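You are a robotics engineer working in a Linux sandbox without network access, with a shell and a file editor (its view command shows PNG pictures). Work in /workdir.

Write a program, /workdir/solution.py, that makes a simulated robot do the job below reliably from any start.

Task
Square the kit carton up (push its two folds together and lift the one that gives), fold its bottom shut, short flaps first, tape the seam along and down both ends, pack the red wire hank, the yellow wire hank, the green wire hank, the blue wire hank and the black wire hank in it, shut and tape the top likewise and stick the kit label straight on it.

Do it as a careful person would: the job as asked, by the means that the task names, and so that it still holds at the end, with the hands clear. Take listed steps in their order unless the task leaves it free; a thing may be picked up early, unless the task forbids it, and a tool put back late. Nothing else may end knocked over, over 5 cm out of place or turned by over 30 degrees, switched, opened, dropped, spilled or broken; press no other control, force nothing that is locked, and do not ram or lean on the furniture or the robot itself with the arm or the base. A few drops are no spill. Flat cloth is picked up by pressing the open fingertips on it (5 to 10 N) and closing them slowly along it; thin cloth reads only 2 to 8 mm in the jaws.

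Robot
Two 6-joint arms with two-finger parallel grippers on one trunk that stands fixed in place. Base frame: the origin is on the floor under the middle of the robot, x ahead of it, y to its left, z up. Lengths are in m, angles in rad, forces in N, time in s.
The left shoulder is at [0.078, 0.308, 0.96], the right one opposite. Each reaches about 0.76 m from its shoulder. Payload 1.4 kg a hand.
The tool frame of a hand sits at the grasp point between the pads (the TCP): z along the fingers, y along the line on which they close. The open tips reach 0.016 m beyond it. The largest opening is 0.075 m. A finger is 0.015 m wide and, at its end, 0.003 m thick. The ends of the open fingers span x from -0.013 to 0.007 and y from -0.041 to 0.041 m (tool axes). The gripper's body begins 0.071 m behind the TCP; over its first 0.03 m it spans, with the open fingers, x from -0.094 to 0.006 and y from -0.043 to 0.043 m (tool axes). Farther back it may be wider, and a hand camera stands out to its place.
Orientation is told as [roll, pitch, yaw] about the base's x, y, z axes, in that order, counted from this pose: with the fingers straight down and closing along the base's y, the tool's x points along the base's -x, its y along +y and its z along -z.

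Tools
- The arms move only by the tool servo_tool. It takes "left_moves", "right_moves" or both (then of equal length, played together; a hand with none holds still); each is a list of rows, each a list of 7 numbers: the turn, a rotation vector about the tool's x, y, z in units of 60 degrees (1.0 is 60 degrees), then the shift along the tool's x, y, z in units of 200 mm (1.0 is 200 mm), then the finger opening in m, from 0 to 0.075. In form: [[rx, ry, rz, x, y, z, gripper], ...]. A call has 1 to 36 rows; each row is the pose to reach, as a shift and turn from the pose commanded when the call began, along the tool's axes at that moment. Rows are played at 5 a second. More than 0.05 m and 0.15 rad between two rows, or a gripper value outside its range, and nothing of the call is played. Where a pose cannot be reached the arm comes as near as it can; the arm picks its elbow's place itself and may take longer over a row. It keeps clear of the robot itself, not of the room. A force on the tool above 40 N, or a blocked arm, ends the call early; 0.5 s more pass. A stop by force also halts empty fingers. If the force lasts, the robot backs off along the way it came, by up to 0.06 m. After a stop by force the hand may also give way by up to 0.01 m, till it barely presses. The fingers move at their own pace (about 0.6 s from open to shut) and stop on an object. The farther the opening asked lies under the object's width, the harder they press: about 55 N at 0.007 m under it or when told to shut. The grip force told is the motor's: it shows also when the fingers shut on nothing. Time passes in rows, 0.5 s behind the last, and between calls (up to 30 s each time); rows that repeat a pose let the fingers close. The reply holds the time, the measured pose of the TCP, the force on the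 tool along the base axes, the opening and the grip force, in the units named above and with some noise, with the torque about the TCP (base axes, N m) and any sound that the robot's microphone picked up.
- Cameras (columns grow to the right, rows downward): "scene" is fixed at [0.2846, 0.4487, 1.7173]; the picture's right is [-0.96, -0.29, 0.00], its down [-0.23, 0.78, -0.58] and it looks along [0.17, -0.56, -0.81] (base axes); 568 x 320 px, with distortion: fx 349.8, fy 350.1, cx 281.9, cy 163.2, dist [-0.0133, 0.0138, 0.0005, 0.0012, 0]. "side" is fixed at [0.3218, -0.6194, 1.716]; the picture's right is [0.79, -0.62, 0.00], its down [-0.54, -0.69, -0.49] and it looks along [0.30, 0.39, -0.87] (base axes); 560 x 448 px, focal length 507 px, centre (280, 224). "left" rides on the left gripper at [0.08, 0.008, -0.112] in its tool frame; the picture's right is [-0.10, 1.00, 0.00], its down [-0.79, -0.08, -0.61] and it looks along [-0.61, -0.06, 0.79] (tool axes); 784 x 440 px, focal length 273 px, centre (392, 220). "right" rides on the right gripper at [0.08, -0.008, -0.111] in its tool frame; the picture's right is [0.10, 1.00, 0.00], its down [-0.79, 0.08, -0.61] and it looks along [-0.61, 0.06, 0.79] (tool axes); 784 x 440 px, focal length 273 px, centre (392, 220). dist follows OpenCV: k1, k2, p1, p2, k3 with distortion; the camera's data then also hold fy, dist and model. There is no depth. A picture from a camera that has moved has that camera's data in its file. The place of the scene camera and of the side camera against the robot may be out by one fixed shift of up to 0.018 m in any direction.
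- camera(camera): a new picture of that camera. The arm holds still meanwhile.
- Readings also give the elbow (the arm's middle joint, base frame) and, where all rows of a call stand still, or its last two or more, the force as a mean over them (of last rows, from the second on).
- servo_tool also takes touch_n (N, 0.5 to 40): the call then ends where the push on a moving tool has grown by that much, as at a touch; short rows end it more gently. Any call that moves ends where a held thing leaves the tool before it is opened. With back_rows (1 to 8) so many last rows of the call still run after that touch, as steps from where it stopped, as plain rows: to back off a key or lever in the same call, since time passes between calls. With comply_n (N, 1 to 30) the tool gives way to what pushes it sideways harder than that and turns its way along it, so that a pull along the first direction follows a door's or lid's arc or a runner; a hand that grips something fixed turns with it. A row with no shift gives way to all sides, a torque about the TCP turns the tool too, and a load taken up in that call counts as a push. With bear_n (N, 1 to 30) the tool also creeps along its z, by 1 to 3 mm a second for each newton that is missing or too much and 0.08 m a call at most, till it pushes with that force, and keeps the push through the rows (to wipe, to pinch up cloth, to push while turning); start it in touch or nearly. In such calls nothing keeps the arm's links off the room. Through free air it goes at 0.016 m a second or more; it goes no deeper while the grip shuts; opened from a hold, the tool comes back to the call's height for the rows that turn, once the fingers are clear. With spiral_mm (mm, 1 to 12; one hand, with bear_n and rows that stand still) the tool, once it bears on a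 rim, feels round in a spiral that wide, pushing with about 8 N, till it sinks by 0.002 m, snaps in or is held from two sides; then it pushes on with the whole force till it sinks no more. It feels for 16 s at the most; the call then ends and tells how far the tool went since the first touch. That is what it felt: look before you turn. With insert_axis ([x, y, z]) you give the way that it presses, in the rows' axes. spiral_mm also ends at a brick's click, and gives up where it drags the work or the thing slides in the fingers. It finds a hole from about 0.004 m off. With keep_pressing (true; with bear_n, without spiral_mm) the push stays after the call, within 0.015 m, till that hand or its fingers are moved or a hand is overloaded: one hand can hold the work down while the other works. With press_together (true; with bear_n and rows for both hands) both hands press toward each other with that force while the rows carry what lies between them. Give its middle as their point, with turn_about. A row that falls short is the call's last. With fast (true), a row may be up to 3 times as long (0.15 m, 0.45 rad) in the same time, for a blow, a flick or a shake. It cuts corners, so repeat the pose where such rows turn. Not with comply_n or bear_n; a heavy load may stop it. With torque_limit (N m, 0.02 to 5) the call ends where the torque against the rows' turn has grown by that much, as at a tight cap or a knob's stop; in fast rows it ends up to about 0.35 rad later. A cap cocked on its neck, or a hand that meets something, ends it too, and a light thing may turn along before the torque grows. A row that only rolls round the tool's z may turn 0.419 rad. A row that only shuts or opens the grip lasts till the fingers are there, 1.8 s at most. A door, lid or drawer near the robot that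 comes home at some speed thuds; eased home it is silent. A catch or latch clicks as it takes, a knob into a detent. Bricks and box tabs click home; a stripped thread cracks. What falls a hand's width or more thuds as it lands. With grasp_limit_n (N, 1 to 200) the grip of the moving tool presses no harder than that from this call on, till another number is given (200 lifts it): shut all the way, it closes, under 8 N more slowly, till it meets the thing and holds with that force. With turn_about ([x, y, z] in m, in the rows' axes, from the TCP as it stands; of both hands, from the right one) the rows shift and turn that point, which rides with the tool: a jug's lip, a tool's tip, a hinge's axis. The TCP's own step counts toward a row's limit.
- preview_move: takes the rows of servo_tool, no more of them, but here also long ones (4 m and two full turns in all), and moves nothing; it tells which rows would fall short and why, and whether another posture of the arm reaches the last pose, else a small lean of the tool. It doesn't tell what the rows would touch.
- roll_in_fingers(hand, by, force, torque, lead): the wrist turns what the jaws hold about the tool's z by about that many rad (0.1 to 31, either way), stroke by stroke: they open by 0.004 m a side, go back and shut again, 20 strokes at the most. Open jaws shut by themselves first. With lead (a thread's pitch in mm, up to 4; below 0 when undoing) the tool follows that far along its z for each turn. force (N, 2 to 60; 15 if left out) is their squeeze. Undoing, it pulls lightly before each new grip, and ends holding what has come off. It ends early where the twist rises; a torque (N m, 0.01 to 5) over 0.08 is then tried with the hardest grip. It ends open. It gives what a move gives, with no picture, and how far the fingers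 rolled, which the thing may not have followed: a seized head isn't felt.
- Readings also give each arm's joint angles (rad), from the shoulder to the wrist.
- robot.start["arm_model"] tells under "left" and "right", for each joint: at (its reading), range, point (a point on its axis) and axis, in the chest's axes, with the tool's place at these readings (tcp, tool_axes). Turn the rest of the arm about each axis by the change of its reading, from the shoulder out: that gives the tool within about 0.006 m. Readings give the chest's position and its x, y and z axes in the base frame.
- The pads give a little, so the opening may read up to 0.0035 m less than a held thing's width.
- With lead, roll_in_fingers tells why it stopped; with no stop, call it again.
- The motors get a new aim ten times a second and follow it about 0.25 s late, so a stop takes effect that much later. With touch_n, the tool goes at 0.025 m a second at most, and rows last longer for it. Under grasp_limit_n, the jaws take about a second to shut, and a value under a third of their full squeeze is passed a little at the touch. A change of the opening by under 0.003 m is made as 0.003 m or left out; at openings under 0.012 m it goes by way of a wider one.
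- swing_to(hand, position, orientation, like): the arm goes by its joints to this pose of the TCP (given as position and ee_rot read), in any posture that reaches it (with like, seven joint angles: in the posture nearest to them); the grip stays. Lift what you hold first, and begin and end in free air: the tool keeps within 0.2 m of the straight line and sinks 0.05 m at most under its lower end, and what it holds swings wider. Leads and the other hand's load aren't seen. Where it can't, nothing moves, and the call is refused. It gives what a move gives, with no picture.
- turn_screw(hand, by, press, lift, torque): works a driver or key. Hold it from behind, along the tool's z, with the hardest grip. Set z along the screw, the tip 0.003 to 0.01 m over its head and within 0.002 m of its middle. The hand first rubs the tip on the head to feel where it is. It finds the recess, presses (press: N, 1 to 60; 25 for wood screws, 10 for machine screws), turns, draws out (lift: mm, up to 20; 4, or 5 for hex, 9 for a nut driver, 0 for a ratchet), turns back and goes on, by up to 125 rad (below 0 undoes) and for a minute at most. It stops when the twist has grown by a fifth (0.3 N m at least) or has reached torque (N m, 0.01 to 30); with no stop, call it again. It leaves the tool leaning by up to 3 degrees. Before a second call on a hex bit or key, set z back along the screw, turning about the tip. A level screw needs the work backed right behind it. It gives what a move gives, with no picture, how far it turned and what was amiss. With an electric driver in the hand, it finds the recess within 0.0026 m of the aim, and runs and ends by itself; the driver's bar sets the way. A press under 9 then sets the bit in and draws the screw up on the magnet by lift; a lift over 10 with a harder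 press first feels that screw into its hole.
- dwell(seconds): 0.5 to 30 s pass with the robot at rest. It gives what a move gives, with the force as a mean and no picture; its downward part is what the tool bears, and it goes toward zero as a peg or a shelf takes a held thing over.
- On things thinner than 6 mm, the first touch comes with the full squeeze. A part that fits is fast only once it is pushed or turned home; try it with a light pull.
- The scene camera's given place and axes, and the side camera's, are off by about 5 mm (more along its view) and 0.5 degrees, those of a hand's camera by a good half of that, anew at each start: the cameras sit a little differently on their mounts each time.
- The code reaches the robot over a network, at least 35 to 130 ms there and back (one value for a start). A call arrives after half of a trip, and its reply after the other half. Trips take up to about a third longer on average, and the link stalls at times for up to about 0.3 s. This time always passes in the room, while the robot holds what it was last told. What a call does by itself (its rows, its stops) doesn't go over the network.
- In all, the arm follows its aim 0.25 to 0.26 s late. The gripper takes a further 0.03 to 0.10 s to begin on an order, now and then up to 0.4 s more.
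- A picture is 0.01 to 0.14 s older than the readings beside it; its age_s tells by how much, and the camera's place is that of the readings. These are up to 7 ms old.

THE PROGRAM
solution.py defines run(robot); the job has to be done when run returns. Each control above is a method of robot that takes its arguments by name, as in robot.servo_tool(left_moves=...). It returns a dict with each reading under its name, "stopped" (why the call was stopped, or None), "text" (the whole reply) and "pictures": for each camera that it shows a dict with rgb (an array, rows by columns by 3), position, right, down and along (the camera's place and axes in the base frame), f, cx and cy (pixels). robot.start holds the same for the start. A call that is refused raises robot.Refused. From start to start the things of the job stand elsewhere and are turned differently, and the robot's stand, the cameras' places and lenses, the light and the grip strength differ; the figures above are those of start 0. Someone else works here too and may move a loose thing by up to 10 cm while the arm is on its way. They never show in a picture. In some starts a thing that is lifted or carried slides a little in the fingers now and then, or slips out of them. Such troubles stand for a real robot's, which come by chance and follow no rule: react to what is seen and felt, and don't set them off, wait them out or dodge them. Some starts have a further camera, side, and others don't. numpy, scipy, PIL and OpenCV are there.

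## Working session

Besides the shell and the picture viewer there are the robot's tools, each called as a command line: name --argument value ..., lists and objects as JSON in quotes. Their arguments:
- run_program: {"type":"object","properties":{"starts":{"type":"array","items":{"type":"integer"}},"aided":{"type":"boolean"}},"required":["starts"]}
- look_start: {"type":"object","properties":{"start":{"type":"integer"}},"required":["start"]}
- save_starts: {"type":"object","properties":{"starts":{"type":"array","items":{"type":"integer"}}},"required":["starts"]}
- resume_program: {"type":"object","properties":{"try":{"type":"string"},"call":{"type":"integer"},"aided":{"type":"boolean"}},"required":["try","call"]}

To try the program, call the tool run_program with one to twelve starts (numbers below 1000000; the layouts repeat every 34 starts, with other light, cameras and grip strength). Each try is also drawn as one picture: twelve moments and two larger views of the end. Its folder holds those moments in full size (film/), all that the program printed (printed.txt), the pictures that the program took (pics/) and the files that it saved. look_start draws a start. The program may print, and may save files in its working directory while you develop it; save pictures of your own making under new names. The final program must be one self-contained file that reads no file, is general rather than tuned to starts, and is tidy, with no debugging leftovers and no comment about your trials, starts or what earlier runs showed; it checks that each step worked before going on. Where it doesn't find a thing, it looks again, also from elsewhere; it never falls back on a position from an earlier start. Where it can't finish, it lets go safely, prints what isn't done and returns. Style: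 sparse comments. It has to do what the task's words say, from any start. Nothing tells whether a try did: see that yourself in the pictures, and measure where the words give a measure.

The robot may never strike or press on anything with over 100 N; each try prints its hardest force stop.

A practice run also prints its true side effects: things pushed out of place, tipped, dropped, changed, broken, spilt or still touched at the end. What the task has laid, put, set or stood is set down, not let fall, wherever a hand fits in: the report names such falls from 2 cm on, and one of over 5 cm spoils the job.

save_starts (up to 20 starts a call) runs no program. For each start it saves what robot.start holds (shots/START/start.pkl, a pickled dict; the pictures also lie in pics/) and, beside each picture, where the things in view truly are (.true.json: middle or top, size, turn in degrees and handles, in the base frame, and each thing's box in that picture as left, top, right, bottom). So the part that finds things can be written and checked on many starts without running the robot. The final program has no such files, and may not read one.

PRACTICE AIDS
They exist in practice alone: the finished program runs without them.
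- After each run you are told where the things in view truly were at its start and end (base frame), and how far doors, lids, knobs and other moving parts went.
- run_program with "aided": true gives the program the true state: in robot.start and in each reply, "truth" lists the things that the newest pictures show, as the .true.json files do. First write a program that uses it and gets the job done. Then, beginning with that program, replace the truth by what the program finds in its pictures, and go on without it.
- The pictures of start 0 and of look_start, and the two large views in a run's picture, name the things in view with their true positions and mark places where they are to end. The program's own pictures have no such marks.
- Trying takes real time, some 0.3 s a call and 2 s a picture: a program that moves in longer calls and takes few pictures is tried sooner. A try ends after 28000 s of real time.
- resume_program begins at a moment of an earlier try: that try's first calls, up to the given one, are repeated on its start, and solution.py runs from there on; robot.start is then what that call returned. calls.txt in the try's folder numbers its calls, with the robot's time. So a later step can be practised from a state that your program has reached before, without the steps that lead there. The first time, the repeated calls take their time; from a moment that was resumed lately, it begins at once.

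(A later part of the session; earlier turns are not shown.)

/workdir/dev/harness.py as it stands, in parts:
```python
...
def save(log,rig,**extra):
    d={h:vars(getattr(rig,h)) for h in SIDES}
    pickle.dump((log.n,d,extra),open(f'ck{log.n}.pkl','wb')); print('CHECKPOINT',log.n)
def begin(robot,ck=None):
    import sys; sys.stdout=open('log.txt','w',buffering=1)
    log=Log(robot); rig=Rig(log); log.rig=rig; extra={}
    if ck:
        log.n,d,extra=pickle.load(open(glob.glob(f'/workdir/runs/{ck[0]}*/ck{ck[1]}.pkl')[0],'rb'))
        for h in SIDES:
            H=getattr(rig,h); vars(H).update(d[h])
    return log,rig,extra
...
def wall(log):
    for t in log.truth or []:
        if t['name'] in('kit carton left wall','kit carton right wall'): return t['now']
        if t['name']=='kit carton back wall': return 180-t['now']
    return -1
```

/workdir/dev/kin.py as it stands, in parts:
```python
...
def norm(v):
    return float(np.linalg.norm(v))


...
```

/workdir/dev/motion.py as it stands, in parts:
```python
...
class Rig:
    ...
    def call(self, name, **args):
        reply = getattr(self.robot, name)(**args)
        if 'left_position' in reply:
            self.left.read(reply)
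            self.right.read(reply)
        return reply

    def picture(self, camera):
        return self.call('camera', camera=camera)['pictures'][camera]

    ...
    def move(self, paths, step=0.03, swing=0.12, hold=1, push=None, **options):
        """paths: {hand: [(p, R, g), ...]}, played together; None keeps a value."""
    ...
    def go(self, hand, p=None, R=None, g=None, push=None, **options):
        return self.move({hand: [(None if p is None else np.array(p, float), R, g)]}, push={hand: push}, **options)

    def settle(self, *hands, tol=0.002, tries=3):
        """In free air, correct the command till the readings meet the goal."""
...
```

```bash
cd /workdir; cat > solution.py <<'E'
import sys; sys.path.insert(0,'/workdir/dev')
from harness import *
def run(robot):
    log,rig,_=begin(robot,('008',12)); R=rig.right; L=rig.left
    a=np.radians(-82); u=vec(np.cos(a),np.sin(a),0); v=np.cross(Z,u)
    print(L.pos,L.p,L.force)
    r0=R.pos.copy(); l0=L.pos.copy()
    for z in (0.7655,0.768,0.763):
        p=vec(r0[0],r0[1],z)
        rig.move({R:[(p+0.02*u+0.004*Z,None,None)],L:[(l0,None,None)]},push={L:-3*Z})
        rig.go(R,p+0.012*u); rig.settle(R,tol=0.001)
        rig.picture('right')
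        rig.go(R,p-0.008*u,step=0.004)
        rig.picture('right')
        r1=R.pos.copy()
        for f in (6,12,18,24):
            rig.move({R:[(r1,None,None)],L:[(l0,None,None)]},push={R:-f*u,L:(f-3)*u-5*Z},hold=2)
            if wall(log)>6 or norm(R.pos-r1)>0.02: break
        if wall(log)<=6:
            rig.move({R:[(r1+0.015*Z,None,None)],L:[(l0,None,None)]},push={R:-f*u,L:(f-3)*u-5*Z},hold=2)
        rig.picture('right')
        if wall(log)>6: break
        rig.move({R:[(r1,None,None)],L:[(l0,None,None)]},push={R:-3*u,L:-3*Z},hold=2)
    rig.picture('side')
    save(log,rig)
E
```

```text
(no output)
```

resume_program --try "runs/008_start20" --call 12 --aided true

```text
start 20: the program ran to its end; ended at 47 s after 30 calls; force stops 0; side effects: kit carton is still touched; kit carton right is still touched; kit carton back is still touched; kit carton left is still touched; picture: runs/012_start20/film.png
truly, at the start (base frame, m): kit carton middle [0.497, -0.132, 0.742], turned -83.0 degrees; wire hank middle [0.654, -0.028, 0.753], turned -131.0 degrees; kit carton inside top [0.458, -0.137, 0.813], turned -83.0 degrees; wire hank middle [0.385, 0.316, 0.753], turned -86.0 degrees; wire hank middle [0.45, 0.219, 0.753], turned 1.0 degrees; wire hank middle [0.305, -0.012, 0.753], turned -104.0 degrees; wire hank middle [0.444, 0.095, 0.753], turned 32.0 degrees; kit label middle [0.598, 0.134, 0.815], turned -96.0 degrees; kit carton left bottom flap middle [0.416, -0.112, 0.748], turned to 0.0 degrees (shut 90.0, open 0.0); kit carton front bottom flap middle [0.416, -0.142, 0.742], turned to 0.0 degrees (shut 90.0, open 0.0); kit carton back bottom flap middle [0.434, -0.281, 0.751], turned to 0.0 degrees (shut 90.0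, open 0.0); kit carton left wall middle [0.493, -0.102, 0.748], turned to 2.0 degrees (shut 90.0, open 0.0); kit carton right bottom flap middle [0.442, -0.31, 0.744], turned to -0.0 degrees (shut 90.0, open 0.0); kit carton back wall middle [0.515, -0.27, 0.751], turned to 178.0 degrees (shut 90.0, open 0.0); kit carton right wall middle [0.518, -0.3, 0.744], turned to 2.0 degrees (shut 90.0, open 0.0); kit carton left top flap middle [0.57, -0.092, 0.748], turned to 0.0 degrees (shut 90.0, open 0.0)
truly, at the end (base frame, m): kit carton middle [0.507, -0.112, 0.742], turned -84.0 degrees; wire hank middle [0.654, -0.028, 0.753], turned -131.0 degrees; kit carton inside top [0.468, -0.117, 0.813], turned -84.0 degrees; wire hank middle [0.385, 0.316, 0.753], turned -86.0 degrees; wire hank middle [0.45, 0.219, 0.753], turned 1.0 degrees; wire hank middle [0.305, -0.012, 0.753], turned -104.0 degrees; wire hank middle [0.444, 0.095, 0.753], turned 32.0 degrees; kit label middle [0.598, 0.134, 0.815], turned -96.0 degrees; kit carton left wall middle [0.504, -0.081, 0.757], turned to 9.7 degrees (shut 90.0, open 0.0); kit carton right wall middle [0.526, -0.281, 0.754], turned to 9.7 degrees (shut 90.0, open 0.0); kit carton left bottom flap middle [0.427, -0.09, 0.757], turned to 0.0 degrees (shut 90.0, open 0.0); kit carton right bottom flap middle [0.449, -0.289, 0.754], turned to -0.0 degrees (shut 90.0, open 0.0); kit carton back wall middle [0.522, -0.249, 0.769], turned to 170.3 degrees (shut 90.0, open 0.0); kit carton right top flap middle [0.603, -0.272, 0.754], turned to 0.1 degrees (shut 90.0, open 0.0); kit carton left top flap middle [0.581, -0.073, 0.757], turned to 0.0 degrees (shut 90.0, open 0.0); kit carton front bottom flap middle [0.426, -0.121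, 0.742], turned to 0.0 degrees (shut 90.0, open 0.0)
truly, parts that move: kit carton left bottom flap turns from 90 (shut) to 0 (open) degrees: 0 at the start, 0 to 0 on the way, 0 at the end; kit carton front bottom flap turns from 90 (shut) to 0 (open) degrees: 0 at the start, 0 to 0 on the way, 0 at the end; kit carton back bottom flap turns from 90 (shut) to 0 (open) degrees: 0 at the start, 0 to 0 on the way, 0 at the end; kit carton left wall turns from 90 (shut) to 0 (open) degrees: 2 at the start, 2 to 9.7 on the way, 9.7 at the end; kit carton right bottom flap turns from 90 (shut) to 0 (open) degrees: -0 at the start, -0 to -0 on the way, -0 at the end; kit carton back wall turns from 90 (shut) to 0 (open) degrees: 178 at the start, 170.3 to 178 on the way, 170.3 at the end; kit carton right wall turns from 90 (shut) to 0 (open) degrees: 2 at the start, 2 to 9.7 on the way, 9.7 at the end; kit carton left top flap turns from 90 (shut) to 0 (open) degrees: 0 at the start, 0 to 0 on the way, 0 at the end
```

```bash
cd /workdir; cat runs/012*/log.txt | cut -c1-250; python dev/sheet.py 012 3 0.66
```

```text
[ 0.474 -0.016  0.76 ] [ 0.474 -0.014  0.74 ] [-4.5  5.7 13.6]
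#13 t16.4  L[0.474 -0.015 0.762][-0.5 -0.39 0.12] F[-2. 4. 1.] o0.0 e[0 1 2][-1 0 0] R[0.523 -0.378 0.771][0.32 -0.38 0.11] F[-13. 4. 2.] o0.0 e[-1 -4 2][0 -1 -1]
      C[0.496, -0.115, 0.742] yaw-81.0 tilt0 LW=2 RW=2
#14 t17.4  R[0.526 -0.365 0.77 ][0.32 -0.39 0.13] F[5. -3. 1.] o0.0 e[3 1 4][0 -1 1]
#15 t18.5  R[0.525 -0.367 0.769][0.33 -0.38 0.12] F[-7. 4. 2.] o0.0 e[2 -1 4][0 -1 0]
#16 t19.5  R[0.524 -0.365 0.766][0.32 -0.37 0.12] F[-9. 3. 2.] o0.0 e[1 1 1][0 0 0]
#17 t20.5  R[0.522 -0.367 0.764][0.33 -0.36 0.12] F[-13. 6. 2.] o0.0 e[-1 -1 -1][0 0 0]
#18 cam right (2.2s)
#19 t22.5  R[0.52 -0.358 0.759][0.3 -0.36 0.12] F[12. -8. -2.] o0.0 e[0 -12 -7][-2 0 -1]
      C[0.5, -0.114, 0.742] yaw-82.0 tilt0 LW=2 RW=2
#20 cam right (1.4s)
#21 t24.1  L[0.474 -0.017 0.763][-0.49 -0.39 0.12] F[-0. 4. 1.] o0.0 e[-1 -1 3][0 0 0] R[0.519 -0.356 0.757][0.32 -0.37 0.12] F[-10. -0. 3.] o0.0 e[-1 2 -2][0 0 0]
      C[0.507, -0.113, 0.742] yaw-83.0 tilt0 LW=2 RW=2
#22 t25.3  L[0.474 -0.019 0.764][-0.5 -0.39 0.12] F[-2. 10. 1.] o0.0 e[-1 -3 4][-1 0 0] R[0.519 -0.354 0.757][0.34 -0.36 0.12] F[-10. -6. 2.] o0.0 e[-1 5 -2][0 1 0]
      C[0.507, -0.112, 0.743] yaw-83.0 tilt0 LW=2 RW=2
#23 t26.6  L[0.474 -0.021 0.765][-0.5 -0.4 0.12] F[-3. 14. 1.] o0.0 e[-1 -5 5][-1 0 0] R[0.519 -0.351 0.757][0.34 -0.36 0.12] F[-9. -11. 3.] o0.0 e[-2 7 -2][1 1 0]
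#24 t28.3  L[0.474 -0.017 0.763][-0.49 -0.39 0.12] F[-5. 21. 1.] o0.0 e[0 -1 3][0 0 0] R[0.521 -0.357 0.757][0.33 -0.36 0.12] F[-6. -16. 3.] o0.0 e[0 2 -1][0 0 0] STOP stopped in row 3 (right hand): the arm was blocked (hand on something outside); th
#25 t30.1  L[0.474 -0.022 0.764][-0.51 -0.4 0.12] F[-2. 18. 9.] o0.0 e[0 -6 4][-1 0 0] R[0.516 -0.348 0.774][0.35 -0.35 0.12] F[2. -21. -5.] o0.0 e[-4 10 0][1 1 1] {'stops so far': 1}
      C[0.504, -0.112, 0.747] yaw-83.0 tilt2 LW=2 RW=2
#26 cam right (1.6s)
#27 t32.1  L[0.474 -0.015 0.761][-0.49 -0.39 0.12] F[3. -1. 8.] o0.0 e[0 1 1][0 0 0] R[0.519 -0.357 0.76 ][0.33 -0.36 0.12] F[0. -3. 3.] o0.0 e[-1 1 1][0 0 0] {'stops so far': 1}
      C[0.507, -0.112, 0.743] yaw-83.0 tilt1 LW=2 RW=2
#28 t33.2  L[0.474 -0.015 0.761][-0.5 -0.39 0.12] F[4. -0. 8.] o0.0 e[0 1 1][0 0 0] R[0.523 -0.367 0.774][0.35 -0.37 0.12] F[-12. 5. 3.] o0.0 e[-1 7 2][1 0 1] {'stops so far': 1}
      C[0.507, -0.113, 0.742] yaw-83.0 tilt0 LW=2 RW=2
#29 t34.3  R[0.521 -0.358 0.769][0.35 -0.36 0.12] F[6. -4. -0.] o0.0 e[-2 8 1][1 0 1] {'stops so far': 1}
#30 t35.3  R[0.525 -0.362 0.768][0.34 -0.37 0.11] F[-4. 1. 2.] o0.0 e[2 4 0][1 0 0] {'stops so far': 1}
#31 t36.3  R[0.524 -0.365 0.767][0.33 -0.37 0.12] F[-8. 3. 2.] o0.0 e[1 1 -1][0 0 0] {'stops so far': 1}
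#32 t37.4  R[0.524 -0.365 0.767][0.33 -0.37 0.12] F[-8. 4. 1.] o0.0 e[1 1 -1][0 0 0] {'stops so far': 1}
#33 cam right (1.9s)
#34 t39.3  R[0.522 -0.357 0.764][0.29 -0.36 0.12] F[13. -7. -3.] o0.0 e[2 -11 -4][-2 0 -1] {'stops so far': 1}
      C[0.507, -0.112, 0.742] yaw-83.0 tilt0 LW=2 RW=2
#35 cam right (1.4s)
#36 t40.9  L[0.473 -0.016 0.761][-0.5 -0.39 0.12] F[-1. 4. 9.] o0.0 e[-1 0 1][0 0 0] R[0.522 -0.356 0.765][0.31 -0.36 0.12] F[-10. -1. 2.] o0.0 e[-1 1 1][-1 0 0] {'stops so far': 1}
      C[0.508, -0.112, 0.743] yaw-83.0 tilt1 LW=2 RW=2
#37 t42.1  L[0.473 -0.018 0.762][-0.51 -0.39 0.12] F[-2. 9. 9.] o0.0 e[-1 -2 2][-1 0 0] R[0.522 -0.353 0.765][0.32 -0.35 0.12] F[-11. -6. 2.] o0.0 e[-1 4 1][0 1 0] {'stops so far': 1}
#38 t43.4  L[0.474 -0.02 0.763][-0.51 -0.39 0.12] F[-3. 14. 9.] o0.0 e[-1 -4 3][-1 0 0] R[0.521 -0.35 0.766][0.33 -0.35 0.12] F[-5. -12. 2.] o0.0 e[-1 7 2][0 1 0] {'stops so far': 1}
      C[0.508, -0.112, 0.742] yaw-83.0 tilt0 LW=3 RW=3
#39 t45.1  L[0.474 -0.016 0.763][-0.5 -0.39 0.12] F[-4. 20. 9.] o0.0 e[0 0 3][-1 0 0] R[0.523 -0.356 0.766][0.31 -0.36 0.12] F[-6. -17. 1.] o0.0 e[0 1 2][-1 0 0] STOP stopped in row 3 (right hand): the arm was blocked (hand on something outside); the
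#40 t47.0  L[0.474 -0.022 0.764][-0.52 -0.4 0.12] F[-0. 19. 9.] o0.0 e[-1 -6 4][-1 0 0] R[0.518 -0.346 0.782][0.34 -0.34 0.13] F[2. -20. -3.] o0.0 e[-4 11 3][1 1 1] {'stops so far': 2}
      C[0.507, -0.112, 0.742] yaw-84.0 tilt0 LW=10 RW=10
#41 cam right (1.4s)
#42 cam side (1.4s)
CHECKPOINT 42
/workdir/runs/012_start20 9
```

View /workdir/out/a.png

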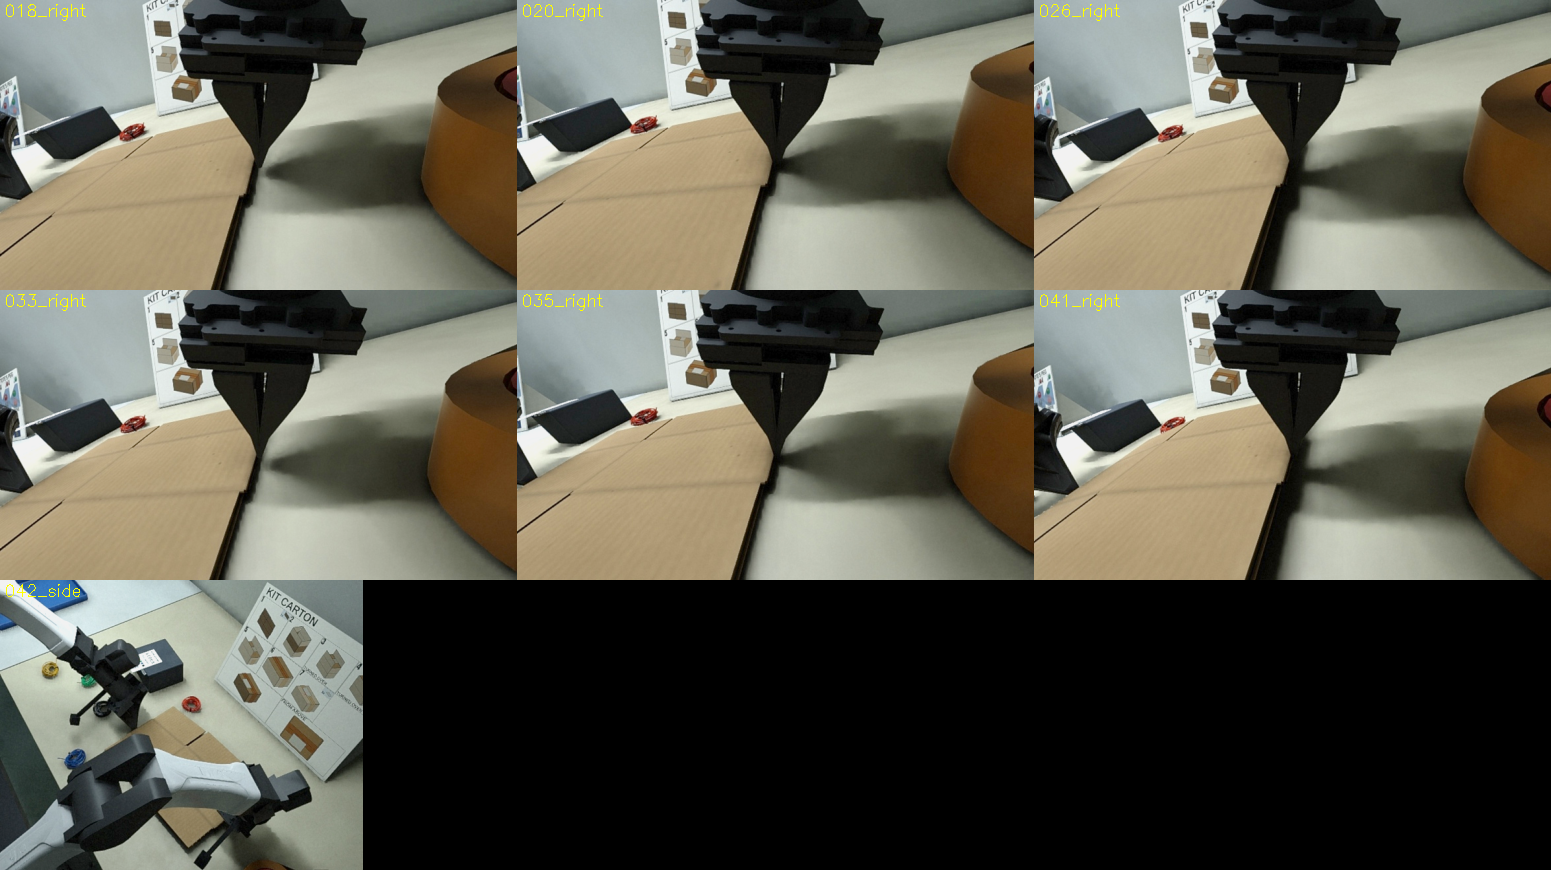

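```bash
cd /workdir; cat > solution.py <<'E'
import sys; sys.path.insert(0,'/workdir/dev')
from harness import *
def run(robot):
    log,rig,_=begin(robot,('012',42)); R=rig.right; L=rig.left
    a=np.radians(-84); u=vec(np.cos(a),np.sin(a),0); v=np.cross(Z,u)
    r0=R.pos.copy()+0.006*u; l0=vec(0.474,-0.016,0.761)
    arc=lambda t: r0+0.14*((np.cos(np.radians(t))-np.cos(0.17))*u+(np.sin(np.radians(t))-np.sin(0.17))*Z)
    for t0,t1,f in((10,20,10),(20,40,5),(40,65,3),(65,90,2)):
        rig.move({R:[(arc(t),None,None) for t in np.linspace(t0,t1,5)[1:]],L:[(l0,None,None)]},push={R:-f*u,L:f*0.5*u-4*Z})
    rig.picture('side');rig.picture('right');rig.picture('scene')
    save(log,rig)
    rig.go(R,arc(90)+0.03*u+0.02*Z)
    rig.picture('side')
    rig.call('dwell',seconds=5)
    rig.picture('side');rig.picture('right')
    save(log,rig)
E
```

```text
(no output)
```

resume_program --try "runs/012_start20" --call 42 --aided true

```text
start 20: the program ran to its end; ended at 62 s after 12 calls; force stops 0; side effects: kit carton back is still touched; kit carton left is still touched; picture: runs/013_start20/film.png
truly, at the start (base frame, m): kit carton middle [0.497, -0.132, 0.742], turned -83.0 degrees; wire hank middle [0.654, -0.028, 0.753], turned -131.0 degrees; kit carton inside top [0.458, -0.137, 0.813], turned -83.0 degrees; wire hank middle [0.385, 0.316, 0.753], turned -86.0 degrees; wire hank middle [0.45, 0.219, 0.753], turned 1.0 degrees; wire hank middle [0.305, -0.012, 0.753], turned -104.0 degrees; wire hank middle [0.444, 0.095, 0.753], turned 32.0 degrees; kit label middle [0.598, 0.134, 0.815], turned -96.0 degrees; kit carton left bottom flap middle [0.416, -0.112, 0.748], turned to 0.0 degrees (shut 90.0, open 0.0); kit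 carton front bottom flap middle [0.416, -0.142, 0.742], turned to 0.0 degrees (shut 90.0, open 0.0); kit carton back bottom flap middle [0.434, -0.281, 0.751], turned to 0.0 degrees (shut 90.0, open 0.0); kit carton left wall middle [0.493, -0.102, 0.748], turned to 2.0 degrees (shut 90.0, open 0.0); kit carton right bottom flap middle [0.442, -0.31, 0.744], turned to -0.0 degrees (shut 90.0, open 0.0); kit carton back wall middle [0.515, -0.27, 0.751], turned to 178.0 degrees (shut 90.0, open 0.0); kit carton right wall middle [0.518, -0.3, 0.744], turned to 2.0 degrees (shut 90.0, open 0.0); kit carton left top flap middle [0.57, -0.092, 0.748], turned to 0.0 degrees (shut 90.0, open 0.0)
truly, at the end (base frame, m): kit carton middle [0.507, -0.115, 0.754], turned -84.0 degrees; wire hank middle [0.654, -0.028, 0.753], turned -131.0 degrees; kit carton inside top [0.467, -0.111, 0.825], turned -84.0 degrees; wire hank middle [0.385, 0.316, 0.753], turned -86.0 degrees; wire hank middle [0.45, 0.219, 0.753], turned 1.0 degrees; wire hank middle [0.305, -0.012, 0.753], turned -104.0 degrees; wire hank middle [0.444, 0.095, 0.753], turned 32.0 degrees; kit label middle [0.598, 0.134, 0.815], turned -96.0 degrees; kit carton left wall middle [0.498, -0.027, 0.813], turned to 72.7 degrees (shut 90.0, open 0.0); kit carton left bottom flap middle [0.421, -0.035, 0.813], turned to 0.0 degrees (shut 90.0, open 0.0); kit carton right wall middle [0.519, -0.228, 0.836], turned to 72.7 degrees (shut 90.0, open 0.0); kit carton right bottom flap middle [0.442, -0.236, 0.836], turned to -0.0 degrees (shut 90.0, open 0.0); kit carton back wall middle [0.51, -0.14, 0.895], turned to 107.3 degrees (shut 90.0, open 0.0); kit carton left top flap middle [0.575, -0.019, 0.813], turned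 to 0.0 degrees (shut 90.0, open 0.0); kit carton right top flap middle [0.596, -0.22, 0.836], turned to 0.1 degrees (shut 90.0, open 0.0); kit carton front bottom flap middle [0.427, -0.124, 0.754], turned to 0.1 degrees (shut 90.0, open 0.0)
truly, parts that move: kit carton left bottom flap turns from 90 (shut) to 0 (open) degrees: 0 at the start, 0 to 0 on the way, 0 at the end; kit carton front bottom flap turns from 90 (shut) to 0 (open) degrees: 0 at the start, 0 to 0.1 on the way, 0.1 at the end; kit carton back bottom flap turns from 90 (shut) to 0 (open) degrees: 0 at the start, 0 to 0 on the way, 0 at the end; kit carton left wall turns from 90 (shut) to 0 (open) degrees: 2 at the start, 2 to 92.3 on the way, 72.7 at the end; kit carton right bottom flap turns from 90 (shut) to 0 (open) degrees: -0 at the start, -0 to -0 on the way, -0 at the end; kit carton back wall turns from 90 (shut) to 0 (open) degrees: 178 at the start, 87.7 to 178 on the way, 107.3 at the end; kit carton right wall turns from 90 (shut) to 0 (open) degrees: 2 at the start, 2 to 92.3 on the way, 72.7 at the end; kit carton left top flap turns from 90 (shut) to 0 (open) degrees: 0 at the start, 0 to 0 on the way, 0 at the end
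```

```bash
cd /workdir; cat runs/013*/log.txt | cut -c1-250; python dev/sheet.py 013 3 0.66
```

```text
#43 t49.3  L[0.474 -0.017 0.762][-0.5 -0.39 0.12] F[3. 5. 7.] o0.0 e[0 -1 1][0 0 0] R[0.521 -0.344 0.811][0.31 -0.37 0.13] F[1. -12. -3.] o0.0 e[3 2 4][0 -1 1] {'stops so far': 2}
      C[0.508, -0.113, 0.742] yaw-83.0 tilt0 LW=22 RW=22
#44 t51.0  L[0.473 -0.017 0.761][-0.5 -0.39 0.12] F[6. 2. 6.] o0.0 e[-1 -1 0][0 0 0] R[0.52 -0.319 0.856][0.31 -0.37 0.13] F[1. -6. -2.] o0.0 e[4 3 7][0 -1 0] {'stops so far': 2}
      C[0.509, -0.113, 0.742] yaw-83.0 tilt0 LW=43 RW=43
#45 t52.6  L[0.473 -0.016 0.761][-0.5 -0.39 0.12] F[5. 1. 6.] o0.0 e[-1 0 0][0 0 0] R[0.514 -0.266 0.893][0.33 -0.38 0.13] F[11. -4. 1.] o0.0 e[3 8 7][1 -1 1] {'stops so far': 2}
      C[0.509, -0.115, 0.743] yaw-83.0 tilt1 LW=71 RW=71
#46 t54.3  L[0.474 -0.016 0.761][-0.5 -0.39 0.13] F[4. 1. 5.] o0.0 e[0 0 0][0 0 0] R[0.503 -0.215 0.902][0.32 -0.35 0.12] F[14. -5. 2.] o0.0 e[-1 0 4][1 0 0] {'stops so far': 2}
      C[0.507, -0.116, 0.743] yaw-84.0 tilt1 LW=92 RW=92
#47 cam side (1.2s)
#48 cam right (1.7s)
#49 cam scene (1.3s)
CHECKPOINT 49
#50 t56.0  R[0.509 -0.246 0.922][0.32 -0.36 0.12] F[-4. 0. -4.] o0.0 e[1 -1 4][0 0 0] {'stops so far': 2}
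      C[0.508, -0.115, 0.753] yaw-84.0 tilt7 LW=73 RW=73
#51 cam side (1.0s)
#52 t61.7 dwell L[0.474 -0.016 0.761][-0.5 -0.39 0.13] F[4. 0. 6.] o0.0 R[0.508 -0.246 0.923][0.32 -0.36 0.12] F[-4. 0. -3.] o0.0 {'stops so far': 2}
      C[0.507, -0.115, 0.754] yaw-84.0 tilt7 LW=73 RW=73
#53 cam side (2.0s)
#54 cam right (1.7s)
CHECKPOINT 54
/workdir/runs/013_start20 6
```

View /workdir/out/a.png

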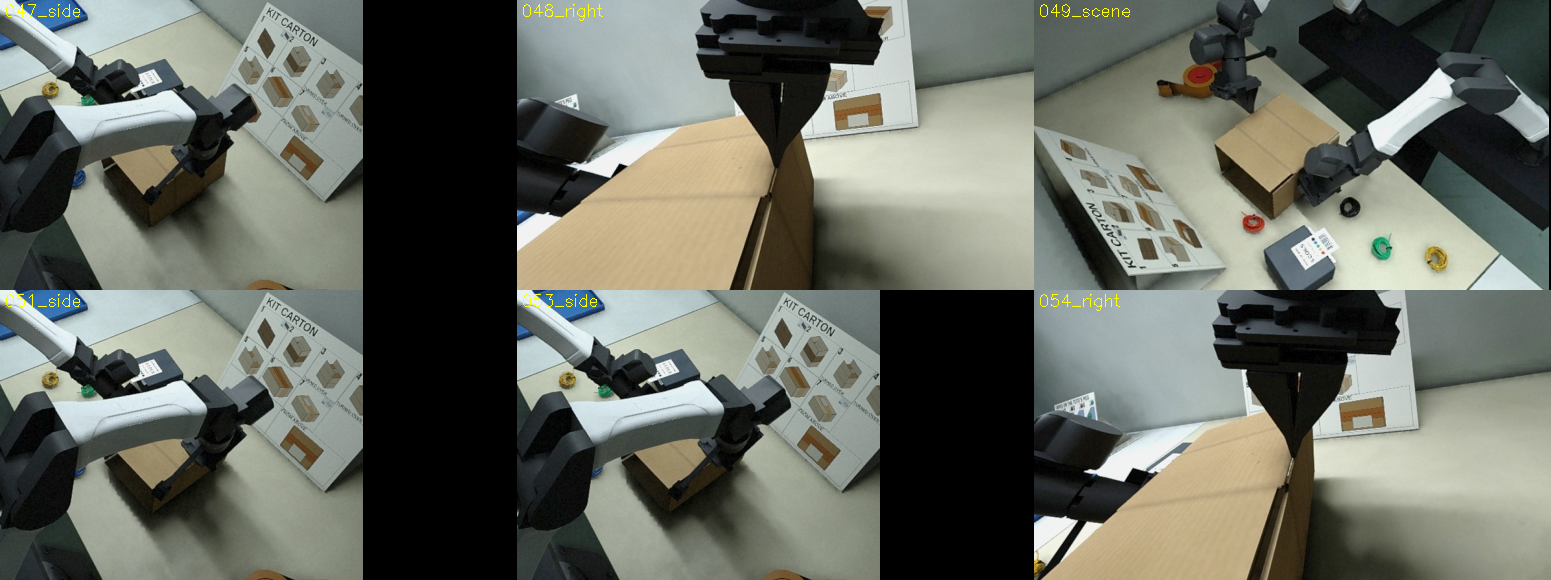

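```bash
cd /workdir; cat > solution.py <<'E'
import sys; sys.path.insert(0,'/workdir/dev')
from harness import *
def run(robot):
    log,rig,_=begin(robot,('013',49)); R=rig.right; L=rig.left
    a=np.radians(-84); u=vec(np.cos(a),np.sin(a),0); v=np.cross(Z,u)
    h=R.p-0.14*Z; l0=vec(0.474,-0.016,0.761)
    arc=lambda t,r=0.14: h+r*(np.cos(np.radians(t))*u+np.sin(np.radians(t))*Z)
    for t in (75,60,45,30):
        rig.move({R:[(arc(t),None,None)]},step=0.01)
    rig.picture('scene')
    rig.call('dwell',seconds=10)
    rig.picture('right')
    save(log,rig)
E
```

```text
(no output)
```

resume_program --try "runs/013_start20" --call 49 --aided true

```text
start 20: the program ran to its end; ended at 72 s after 7 calls; force stops 0; side effects: kit carton right is still touched; kit carton back is still touched; kit carton left is still touched; picture: runs/014_start20/film.png
truly, at the start (base frame, m): kit carton middle [0.497, -0.132, 0.742], turned -83.0 degrees; wire hank middle [0.654, -0.028, 0.753], turned -131.0 degrees; kit carton inside top [0.458, -0.137, 0.813], turned -83.0 degrees; wire hank middle [0.385, 0.316, 0.753], turned -86.0 degrees; wire hank middle [0.45, 0.219, 0.753], turned 1.0 degrees; wire hank middle [0.305, -0.012, 0.753], turned -104.0 degrees; wire hank middle [0.444, 0.095, 0.753], turned 32.0 degrees; kit label middle [0.598, 0.134, 0.815], turned -96.0 degrees; kit carton left bottom flap middle [0.416, -0.112, 0.748], turned to 0.0 degrees (shut 90.0, open 0.0); kit carton front bottom flap middle [0.416, -0.142, 0.742], turned to 0.0 degrees (shut 90.0, open 0.0); kit carton back bottom flap middle [0.434, -0.281, 0.751], turned to 0.0 degrees (shut 90.0, open 0.0); kit carton left wall middle [0.493, -0.102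, 0.748], turned to 2.0 degrees (shut 90.0, open 0.0); kit carton right bottom flap middle [0.442, -0.31, 0.744], turned to -0.0 degrees (shut 90.0, open 0.0); kit carton back wall middle [0.515, -0.27, 0.751], turned to 178.0 degrees (shut 90.0, open 0.0); kit carton right wall middle [0.518, -0.3, 0.744], turned to 2.0 degrees (shut 90.0, open 0.0); kit carton left top flap middle [0.57, -0.092, 0.748], turned to 0.0 degrees (shut 90.0, open 0.0)
truly, at the end (base frame, m): kit carton middle [0.508, -0.113, 0.742], turned -83.0 degrees; wire hank middle [0.654, -0.028, 0.753], turned -131.0 degrees; kit carton inside top [0.469, -0.118, 0.814], turned -83.0 degrees; wire hank middle [0.385, 0.316, 0.753], turned -86.0 degrees; wire hank middle [0.45, 0.219, 0.753], turned 1.0 degrees; wire hank middle [0.305, -0.012, 0.753], turned -104.0 degrees; wire hank middle [0.444, 0.095, 0.753], turned 32.0 degrees; kit label middle [0.598, 0.134, 0.815], turned -96.0 degrees; kit carton left wall middle [0.503, -0.072, 0.783], turned to 32.4 degrees (shut 90.0, open 0.0); kit carton right wall middle [0.528, -0.272, 0.779], turned to 32.4 degrees (shut 90.0, open 0.0); kit carton left bottom flap middle [0.427, -0.081, 0.783], turned to 0.0 degrees (shut 90.0, open 0.0); kit carton right bottom flap middle [0.451, -0.281, 0.779], turned to -0.0 degrees (shut 90.0, open 0.0); kit carton back wall middle [0.523, -0.231, 0.821], turned to 147.6 degrees (shut 90.0, open 0.0); kit carton left top flap middle [0.58, -0.062, 0.783], turned to 0.0 degrees (shut 90.0, open 0.0); kit carton right top flap middle [0.604, -0.263, 0.779], turned to 0.1 degrees (shut 90.0, open 0.0); kit carton back bottom flap middle [0.442, -0.24, 0.821], turned to 0.0 degrees (shut 90.0, open 0.0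)
truly, parts that move: kit carton left bottom flap turns from 90 (shut) to 0 (open) degrees: 0 at the start, 0 to 0 on the way, 0 at the end; kit carton front bottom flap turns from 90 (shut) to 0 (open) degrees: 0 at the start, 0 to 0 on the way, 0 at the end; kit carton back bottom flap turns from 90 (shut) to 0 (open) degrees: 0 at the start, 0 to 0 on the way, 0 at the end; kit carton left wall turns from 90 (shut) to 0 (open) degrees: 2 at the start, 2 to 92.3 on the way, 32.4 at the end; kit carton right bottom flap turns from 90 (shut) to 0 (open) degrees: -0 at the start, -0 to -0 on the way, -0 at the end; kit carton back wall turns from 90 (shut) to 0 (open) degrees: 178 at the start, 87.7 to 178 on the way, 147.6 at the end; kit carton right wall turns from 90 (shut) to 0 (open) degrees: 2 at the start, 2 to 92.3 on the way, 32.4 at the end; kit carton left top flap turns from 90 (shut) to 0 (open) degrees: 0 at the start, 0 to 0 on the way, 0 at the end
```

```bash
cd /workdir; cat runs/014*/log.txt | cut -c1-250; python dev/sheet.py 014 2 0.8
```

```text
#50 t56.4  R[0.507 -0.251 0.898][0.32 -0.35 0.12] F[-10. 1. -1.] o0.0 e[-1 0 4][0 0 0] {'stops so far': 2}
      C[0.506, -0.115, 0.743] yaw-84.0 tilt1 LW=78 RW=78
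#51 t58.0  R[0.511 -0.284 0.884][0.32 -0.36 0.12] F[-14. 1. -1.] o0.0 e[-1 1 5][0 0 0] {'stops so far': 2}
      C[0.507, -0.115, 0.742] yaw-84.0 tilt0 LW=64 RW=64
#52 t59.7  R[0.518 -0.313 0.865][0.32 -0.37 0.12] F[-7. 1. 3.] o0.0 e[3 1 8][0 -1 0] {'stops so far': 2}
      C[0.508, -0.114, 0.742] yaw-83.0 tilt0 LW=50 RW=50
#53 t61.3  R[0.521 -0.337 0.835][0.31 -0.37 0.13] F[-1. -0. 5.] o0.0 e[4 -1 7][0 -1 0] {'stops so far': 2}
      C[0.508, -0.113, 0.742] yaw-83.0 tilt0 LW=33 RW=33
#54 cam scene (1.8s)
#55 t72.1 dwell L[0.474 -0.016 0.761][-0.5 -0.39 0.13] F[4. 0. 6.] o0.0 R[0.521 -0.337 0.834][0.31 -0.38 0.13] F[-2. -0. 4.] o0.0 {'stops so far': 2}
      C[0.508, -0.113, 0.742] yaw-83.0 tilt0 LW=32 RW=32
#56 cam right (1.9s)
CHECKPOINT 56
/workdir/runs/014_start20 2
```

View /workdir/out/a.png

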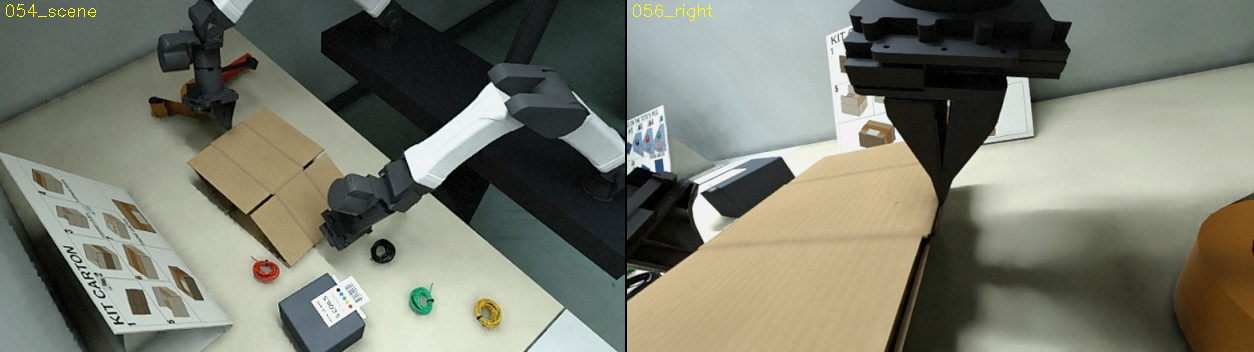

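```bash
cd /workdir; cat > solution.py <<'E'
import sys; sys.path.insert(0,'/workdir/dev')
from harness import *
def run(robot):
    log,rig,_=begin(robot,('013',49)); R=rig.right; L=rig.left
    a=np.radians(-84); u=vec(np.cos(a),np.sin(a),0); v=np.cross(Z,u)
    h=R.p-0.143*Z; l0=vec(0.474,-0.016,0.761)
    arc=lambda t,r=0.14: h+r*(np.cos(np.radians(t))*u+np.sin(np.radians(t))*Z)
    rig.move({L:[(l0-0.03*u+0.05*Z,None,None),(l0-0.15*u+0.15*Z-0.1*X,None,None)]})
    rig.picture('scene')
    for t in (100,110,100,90,80,100,120,100,90,80,110,135,120,105,90,75):
        rig.move({R:[(arc(t),None,None)]},step=0.01)
    rig.picture('scene')
    rig.call('dwell',seconds=10)
    rig.picture('right')
    save(log,rig)
E
```

```text
(no output)
```

resume_program --try "runs/013_start20" --call 49 --aided true

```text
start 20: the program ran to its end; ended at 96 s after 21 calls; force stops 0; side effects: none; picture: runs/015_start20/film.png
truly, at the start (base frame, m): kit carton middle [0.497, -0.132, 0.742], turned -83.0 degrees; wire hank middle [0.654, -0.028, 0.753], turned -131.0 degrees; kit carton inside top [0.458, -0.137, 0.813], turned -83.0 degrees; wire hank middle [0.385, 0.316, 0.753], turned -86.0 degrees; wire hank middle [0.45, 0.219, 0.753], turned 1.0 degrees; wire hank middle [0.305, -0.012, 0.753], turned -104.0 degrees; wire hank middle [0.444, 0.095, 0.753], turned 32.0 degrees; kit label middle [0.598, 0.134, 0.815], turned -96.0 degrees; kit carton left bottom flap middle [0.416, -0.112, 0.748], turned to 0.0 degrees (shut 90.0, open 0.0); kit carton front bottom flap middle [0.416, -0.142, 0.742], turned to 0.0 degrees (shut 90.0, open 0.0); kit carton back bottom flap middle [0.434, -0.281, 0.751], turned to 0.0 degrees (shut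 90.0, open 0.0); kit carton left wall middle [0.493, -0.102, 0.748], turned to 2.0 degrees (shut 90.0, open 0.0); kit carton right bottom flap middle [0.442, -0.31, 0.744], turned to -0.0 degrees (shut 90.0, open 0.0); kit carton back wall middle [0.515, -0.27, 0.751], turned to 178.0 degrees (shut 90.0, open 0.0); kit carton right wall middle [0.518, -0.3, 0.744], turned to 2.0 degrees (shut 90.0, open 0.0); kit carton left top flap middle [0.57, -0.092, 0.748], turned to 0.0 degrees (shut 90.0, open 0.0)
truly, at the end (base frame, m): kit carton middle [0.497, -0.051, 0.742], turned -83.0 degrees; wire hank middle [0.654, -0.028, 0.753], turned -131.0 degrees; kit carton inside top [0.458, -0.056, 0.813], turned -83.0 degrees; wire hank middle [0.385, 0.316, 0.753], turned -86.0 degrees; wire hank middle [0.45, 0.219, 0.753], turned 1.0 degrees; wire hank middle [0.305, -0.012, 0.753], turned -104.0 degrees; wire hank middle [0.444, 0.095, 0.753], turned 32.0 degrees; kit label middle [0.598, 0.134, 0.815], turned -96.0 degrees; kit carton back wall middle [0.511, -0.16, 0.832], turned to 141.8 degrees (shut 90.0, open 0.0); kit carton right wall middle [0.517, -0.206, 0.786], turned to 38.2 degrees (shut 90.0, open 0.0); kit carton back bottom flap middle [0.43, -0.17, 0.832], turned to 0.0 degrees (shut 90.0, open 0.0); kit carton right bottom flap middle [0.44, -0.215, 0.785], turned to -0.0 degrees (shut 90.0, open 0.0); kit carton back top flap middle [0.592, -0.15, 0.832], turned to 0.0 degrees (shut 90.0, open 0.0); kit carton right top flap middle [0.593, -0.196, 0.785], turned to 0.1 degrees (shut 90.0, open 0.0); kit carton left bottom flap middle [0.415, -0.014, 0.788], turned to 0.0 degrees (shut 90.0, open 0.0); kit carton left wall middle [0.491, -0.005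, 0.788], turned to 38.2 degrees (shut 90.0, open 0.0)
truly, parts that move: kit carton left bottom flap turns from 90 (shut) to 0 (open) degrees: 0 at the start, 0 to 0 on the way, 0 at the end; kit carton front bottom flap turns from 90 (shut) to 0 (open) degrees: 0 at the start, 0 to 0.2 on the way, 0.2 at the end; kit carton back bottom flap turns from 90 (shut) to 0 (open) degrees: 0 at the start, 0 to 0 on the way, 0 at the end; kit carton left wall turns from 90 (shut) to 0 (open) degrees: 2 at the start, 2 to 92.3 on the way, 38.2 at the end; kit carton right bottom flap turns from 90 (shut) to 0 (open) degrees: -0 at the start, -0 to -0 on the way, -0 at the end; kit carton back wall turns from 90 (shut) to 0 (open) degrees: 178 at the start, 87.7 to 178 on the way, 141.8 at the end; kit carton right wall turns from 90 (shut) to 0 (open) degrees: 2 at the start, 2 to 92.3 on the way, 38.2 at the end; kit carton left top flap turns from 90 (shut) to 0 (open) degrees: 0 at the start, 0 to 0 on the way, 0 at the end
```

```bash
cd /workdir; cat runs/015*/log.txt | cut -c1-100; python dev/sheet.py 015 3 0.66
```

```text
#50 t57.6  L[0.36 0.13 0.916][-0.53 -0.42 0.13] F[6. -3. 1.] o0.0 e[2 -3 5][-1 -2 0] {'stops so far'
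      C[0.497, -0.051, 0.742] yaw-83.0 tilt0 LW=38 RW=38
#51 cam scene (1.3s)
#52 t59.2  R[0.5 -0.185 0.897][0.34 -0.35 0.13] F[12. 0. 1.] o0.0 e[-2 6 4][1 0 1] {'stops so far': 
#53 t60.7  R[0.496 -0.161 0.891][0.34 -0.36 0.13] F[3. -0. 2.] o0.0 e[-3 7 4][1 0 1] {'stops so far'
#54 t62.1  R[0.499 -0.187 0.898][0.34 -0.35 0.12] F[-3. 2. -5.] o0.0 e[-2 4 4][1 1 0] {'stops so far
#55 t63.6  R[0.502 -0.21 0.899][0.34 -0.35 0.12] F[-5. 1. -4.] o0.0 e[-2 5 3][1 0 0] {'stops so far'
#56 t65.1  R[0.504 -0.235 0.897][0.34 -0.36 0.12] F[-14. 2. -3.] o0.0 e[-3 5 4][1 0 0] {'stops so fa
#57 t66.9  R[0.499 -0.184 0.895][0.34 -0.35 0.13] F[13. 1. 0.] o0.0 e[-3 7 1][1 1 1] {'stops so far'
#58 t68.8  R[0.494 -0.138 0.885][0.34 -0.36 0.13] F[1. -1. 4.] o0.0 e[-3 8 8][1 0 1] {'stops so far'
#59 t70.6  R[0.498 -0.186 0.893][0.34 -0.34 0.12] F[0. 0. -6.] o0.0 e[-4 5 0][1 1 0] {'stops so far'
#60 t72.0  R[0.501 -0.21 0.898][0.34 -0.35 0.12] F[-4. 2. -4.] o0.0 e[-3 5 2][1 1 0] {'stops so far'
#61 t73.5  R[0.505 -0.234 0.898][0.34 -0.35 0.12] F[-13. 1. -2.] o0.0 e[-2 5 5][1 0 0] {'stops so fa
#62 t75.9  R[0.496 -0.162 0.888][0.34 -0.35 0.13] F[10. 0. -0.] o0.0 e[-3 6 1][1 0 1] {'stops so far
#63 t78.1  R[0.491 -0.109 0.864][0.34 -0.36 0.13] F[1. -1. 4.] o0.0 e[-3 8 9][1 0 1] {'stops so far'
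#64 t79.8  R[0.492 -0.141 0.878][0.34 -0.34 0.12] F[0. 1. -4.] o0.0 e[-5 4 1][1 1 0] {'stops so far'
#65 t81.4  R[0.497 -0.175 0.89 ][0.34 -0.34 0.12] F[-0. 2. -5.] o0.0 e[-4 4 -1][1 1 0] {'stops so fa
#66 t83.0  R[0.501 -0.21 0.896][0.34 -0.34 0.12] F[-1. 1. -5.] o0.0 e[-3 5 0][1 1 0] {'stops so far'
#67 t84.7  R[0.505 -0.246 0.895][0.34 -0.35 0.12] F[-13. 2. -3.] o0.0 e[-3 5 4][1 1 0] {'stops so fa
#68 cam scene (1.0s)
#69 t95.4 dwell L[0.357 0.132 0.914][-0.52 -0.41 0.13] F[4. -2. -1.] o0.0 R[0.506 -0.246 0.896][0.34
#70 cam right (1.6s)
CHECKPOINT 70
/workdir/runs/015_start20 3
```

View /workdir/out/a.png

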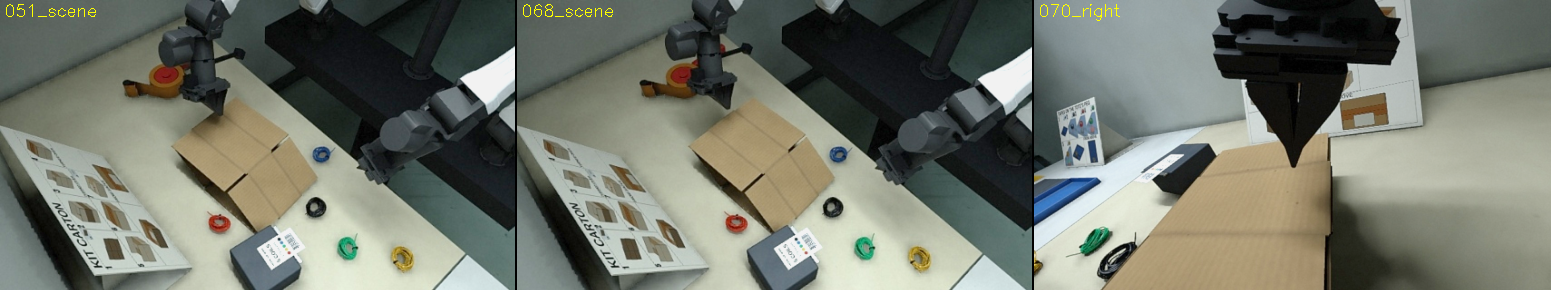

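```bash
cd /workdir; ls runs/005_start9 runs/006_start9 runs/004_start30 | tr '\n' ' '; python dev/sheet.py 006 2 1.0 right
```

```text
runs/004_start30: c003_right.jpg c003_right.pkl c007_right.jpg c007_right.pkl c011_right.jpg c011_right.pkl c015_right.jpg c015_right.pkl c019_right.jpg c019_right.pkl c023_right.jpg c023_right.pkl c027_right.jpg c027_right.pkl c031_right.jpg c031_right.pkl c035_right.jpg c035_right.pkl calls.txt film film.png pics printed.txt replies.pkl solution.py  runs/005_start9: c005_right.jpg c005_right.pkl c008_right.jpg c008_right.pkl c011_right.jpg c011_right.pkl c014_right.jpg c014_right.pkl calls.txt film film.png log.txt pics printed.txt replies.pkl solution.py  runs/006_start9: c005_side.jpg c005_side.pkl c006_right.jpg c006_right.pkl c009_side.jpg c009_side.pkl c010_right.jpg c010_right.pkl c013_side.jpg c013_side.pkl c016_side.jpg c016_side.pkl c019_side.jpg c019_side.pkl c023_side.jpg c023_side.pkl c024_right.jpg c024_right.pkl calls.txt ck19.pkl ck7.pkl film film.png log.txt pics printed.txt replies.pkl solution.py /workdir/runs/006_start9 4
```

View /workdir/out/a.png

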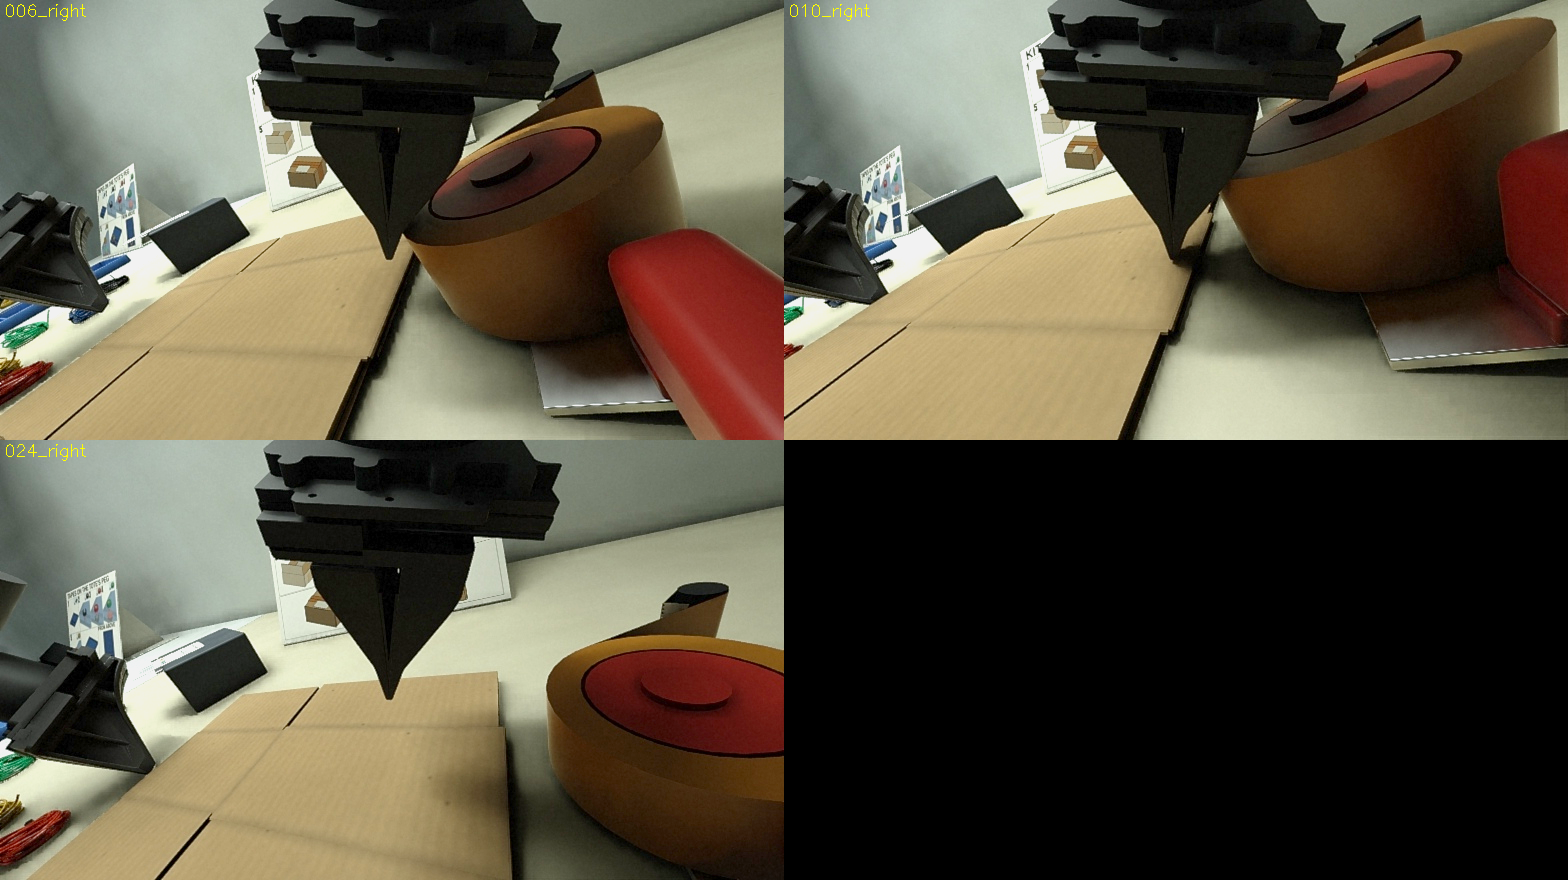

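```bash
cd /workdir; python dev/sheet.py 004 3 0.8 right
```

```text
/workdir/runs/004_start30 9
```

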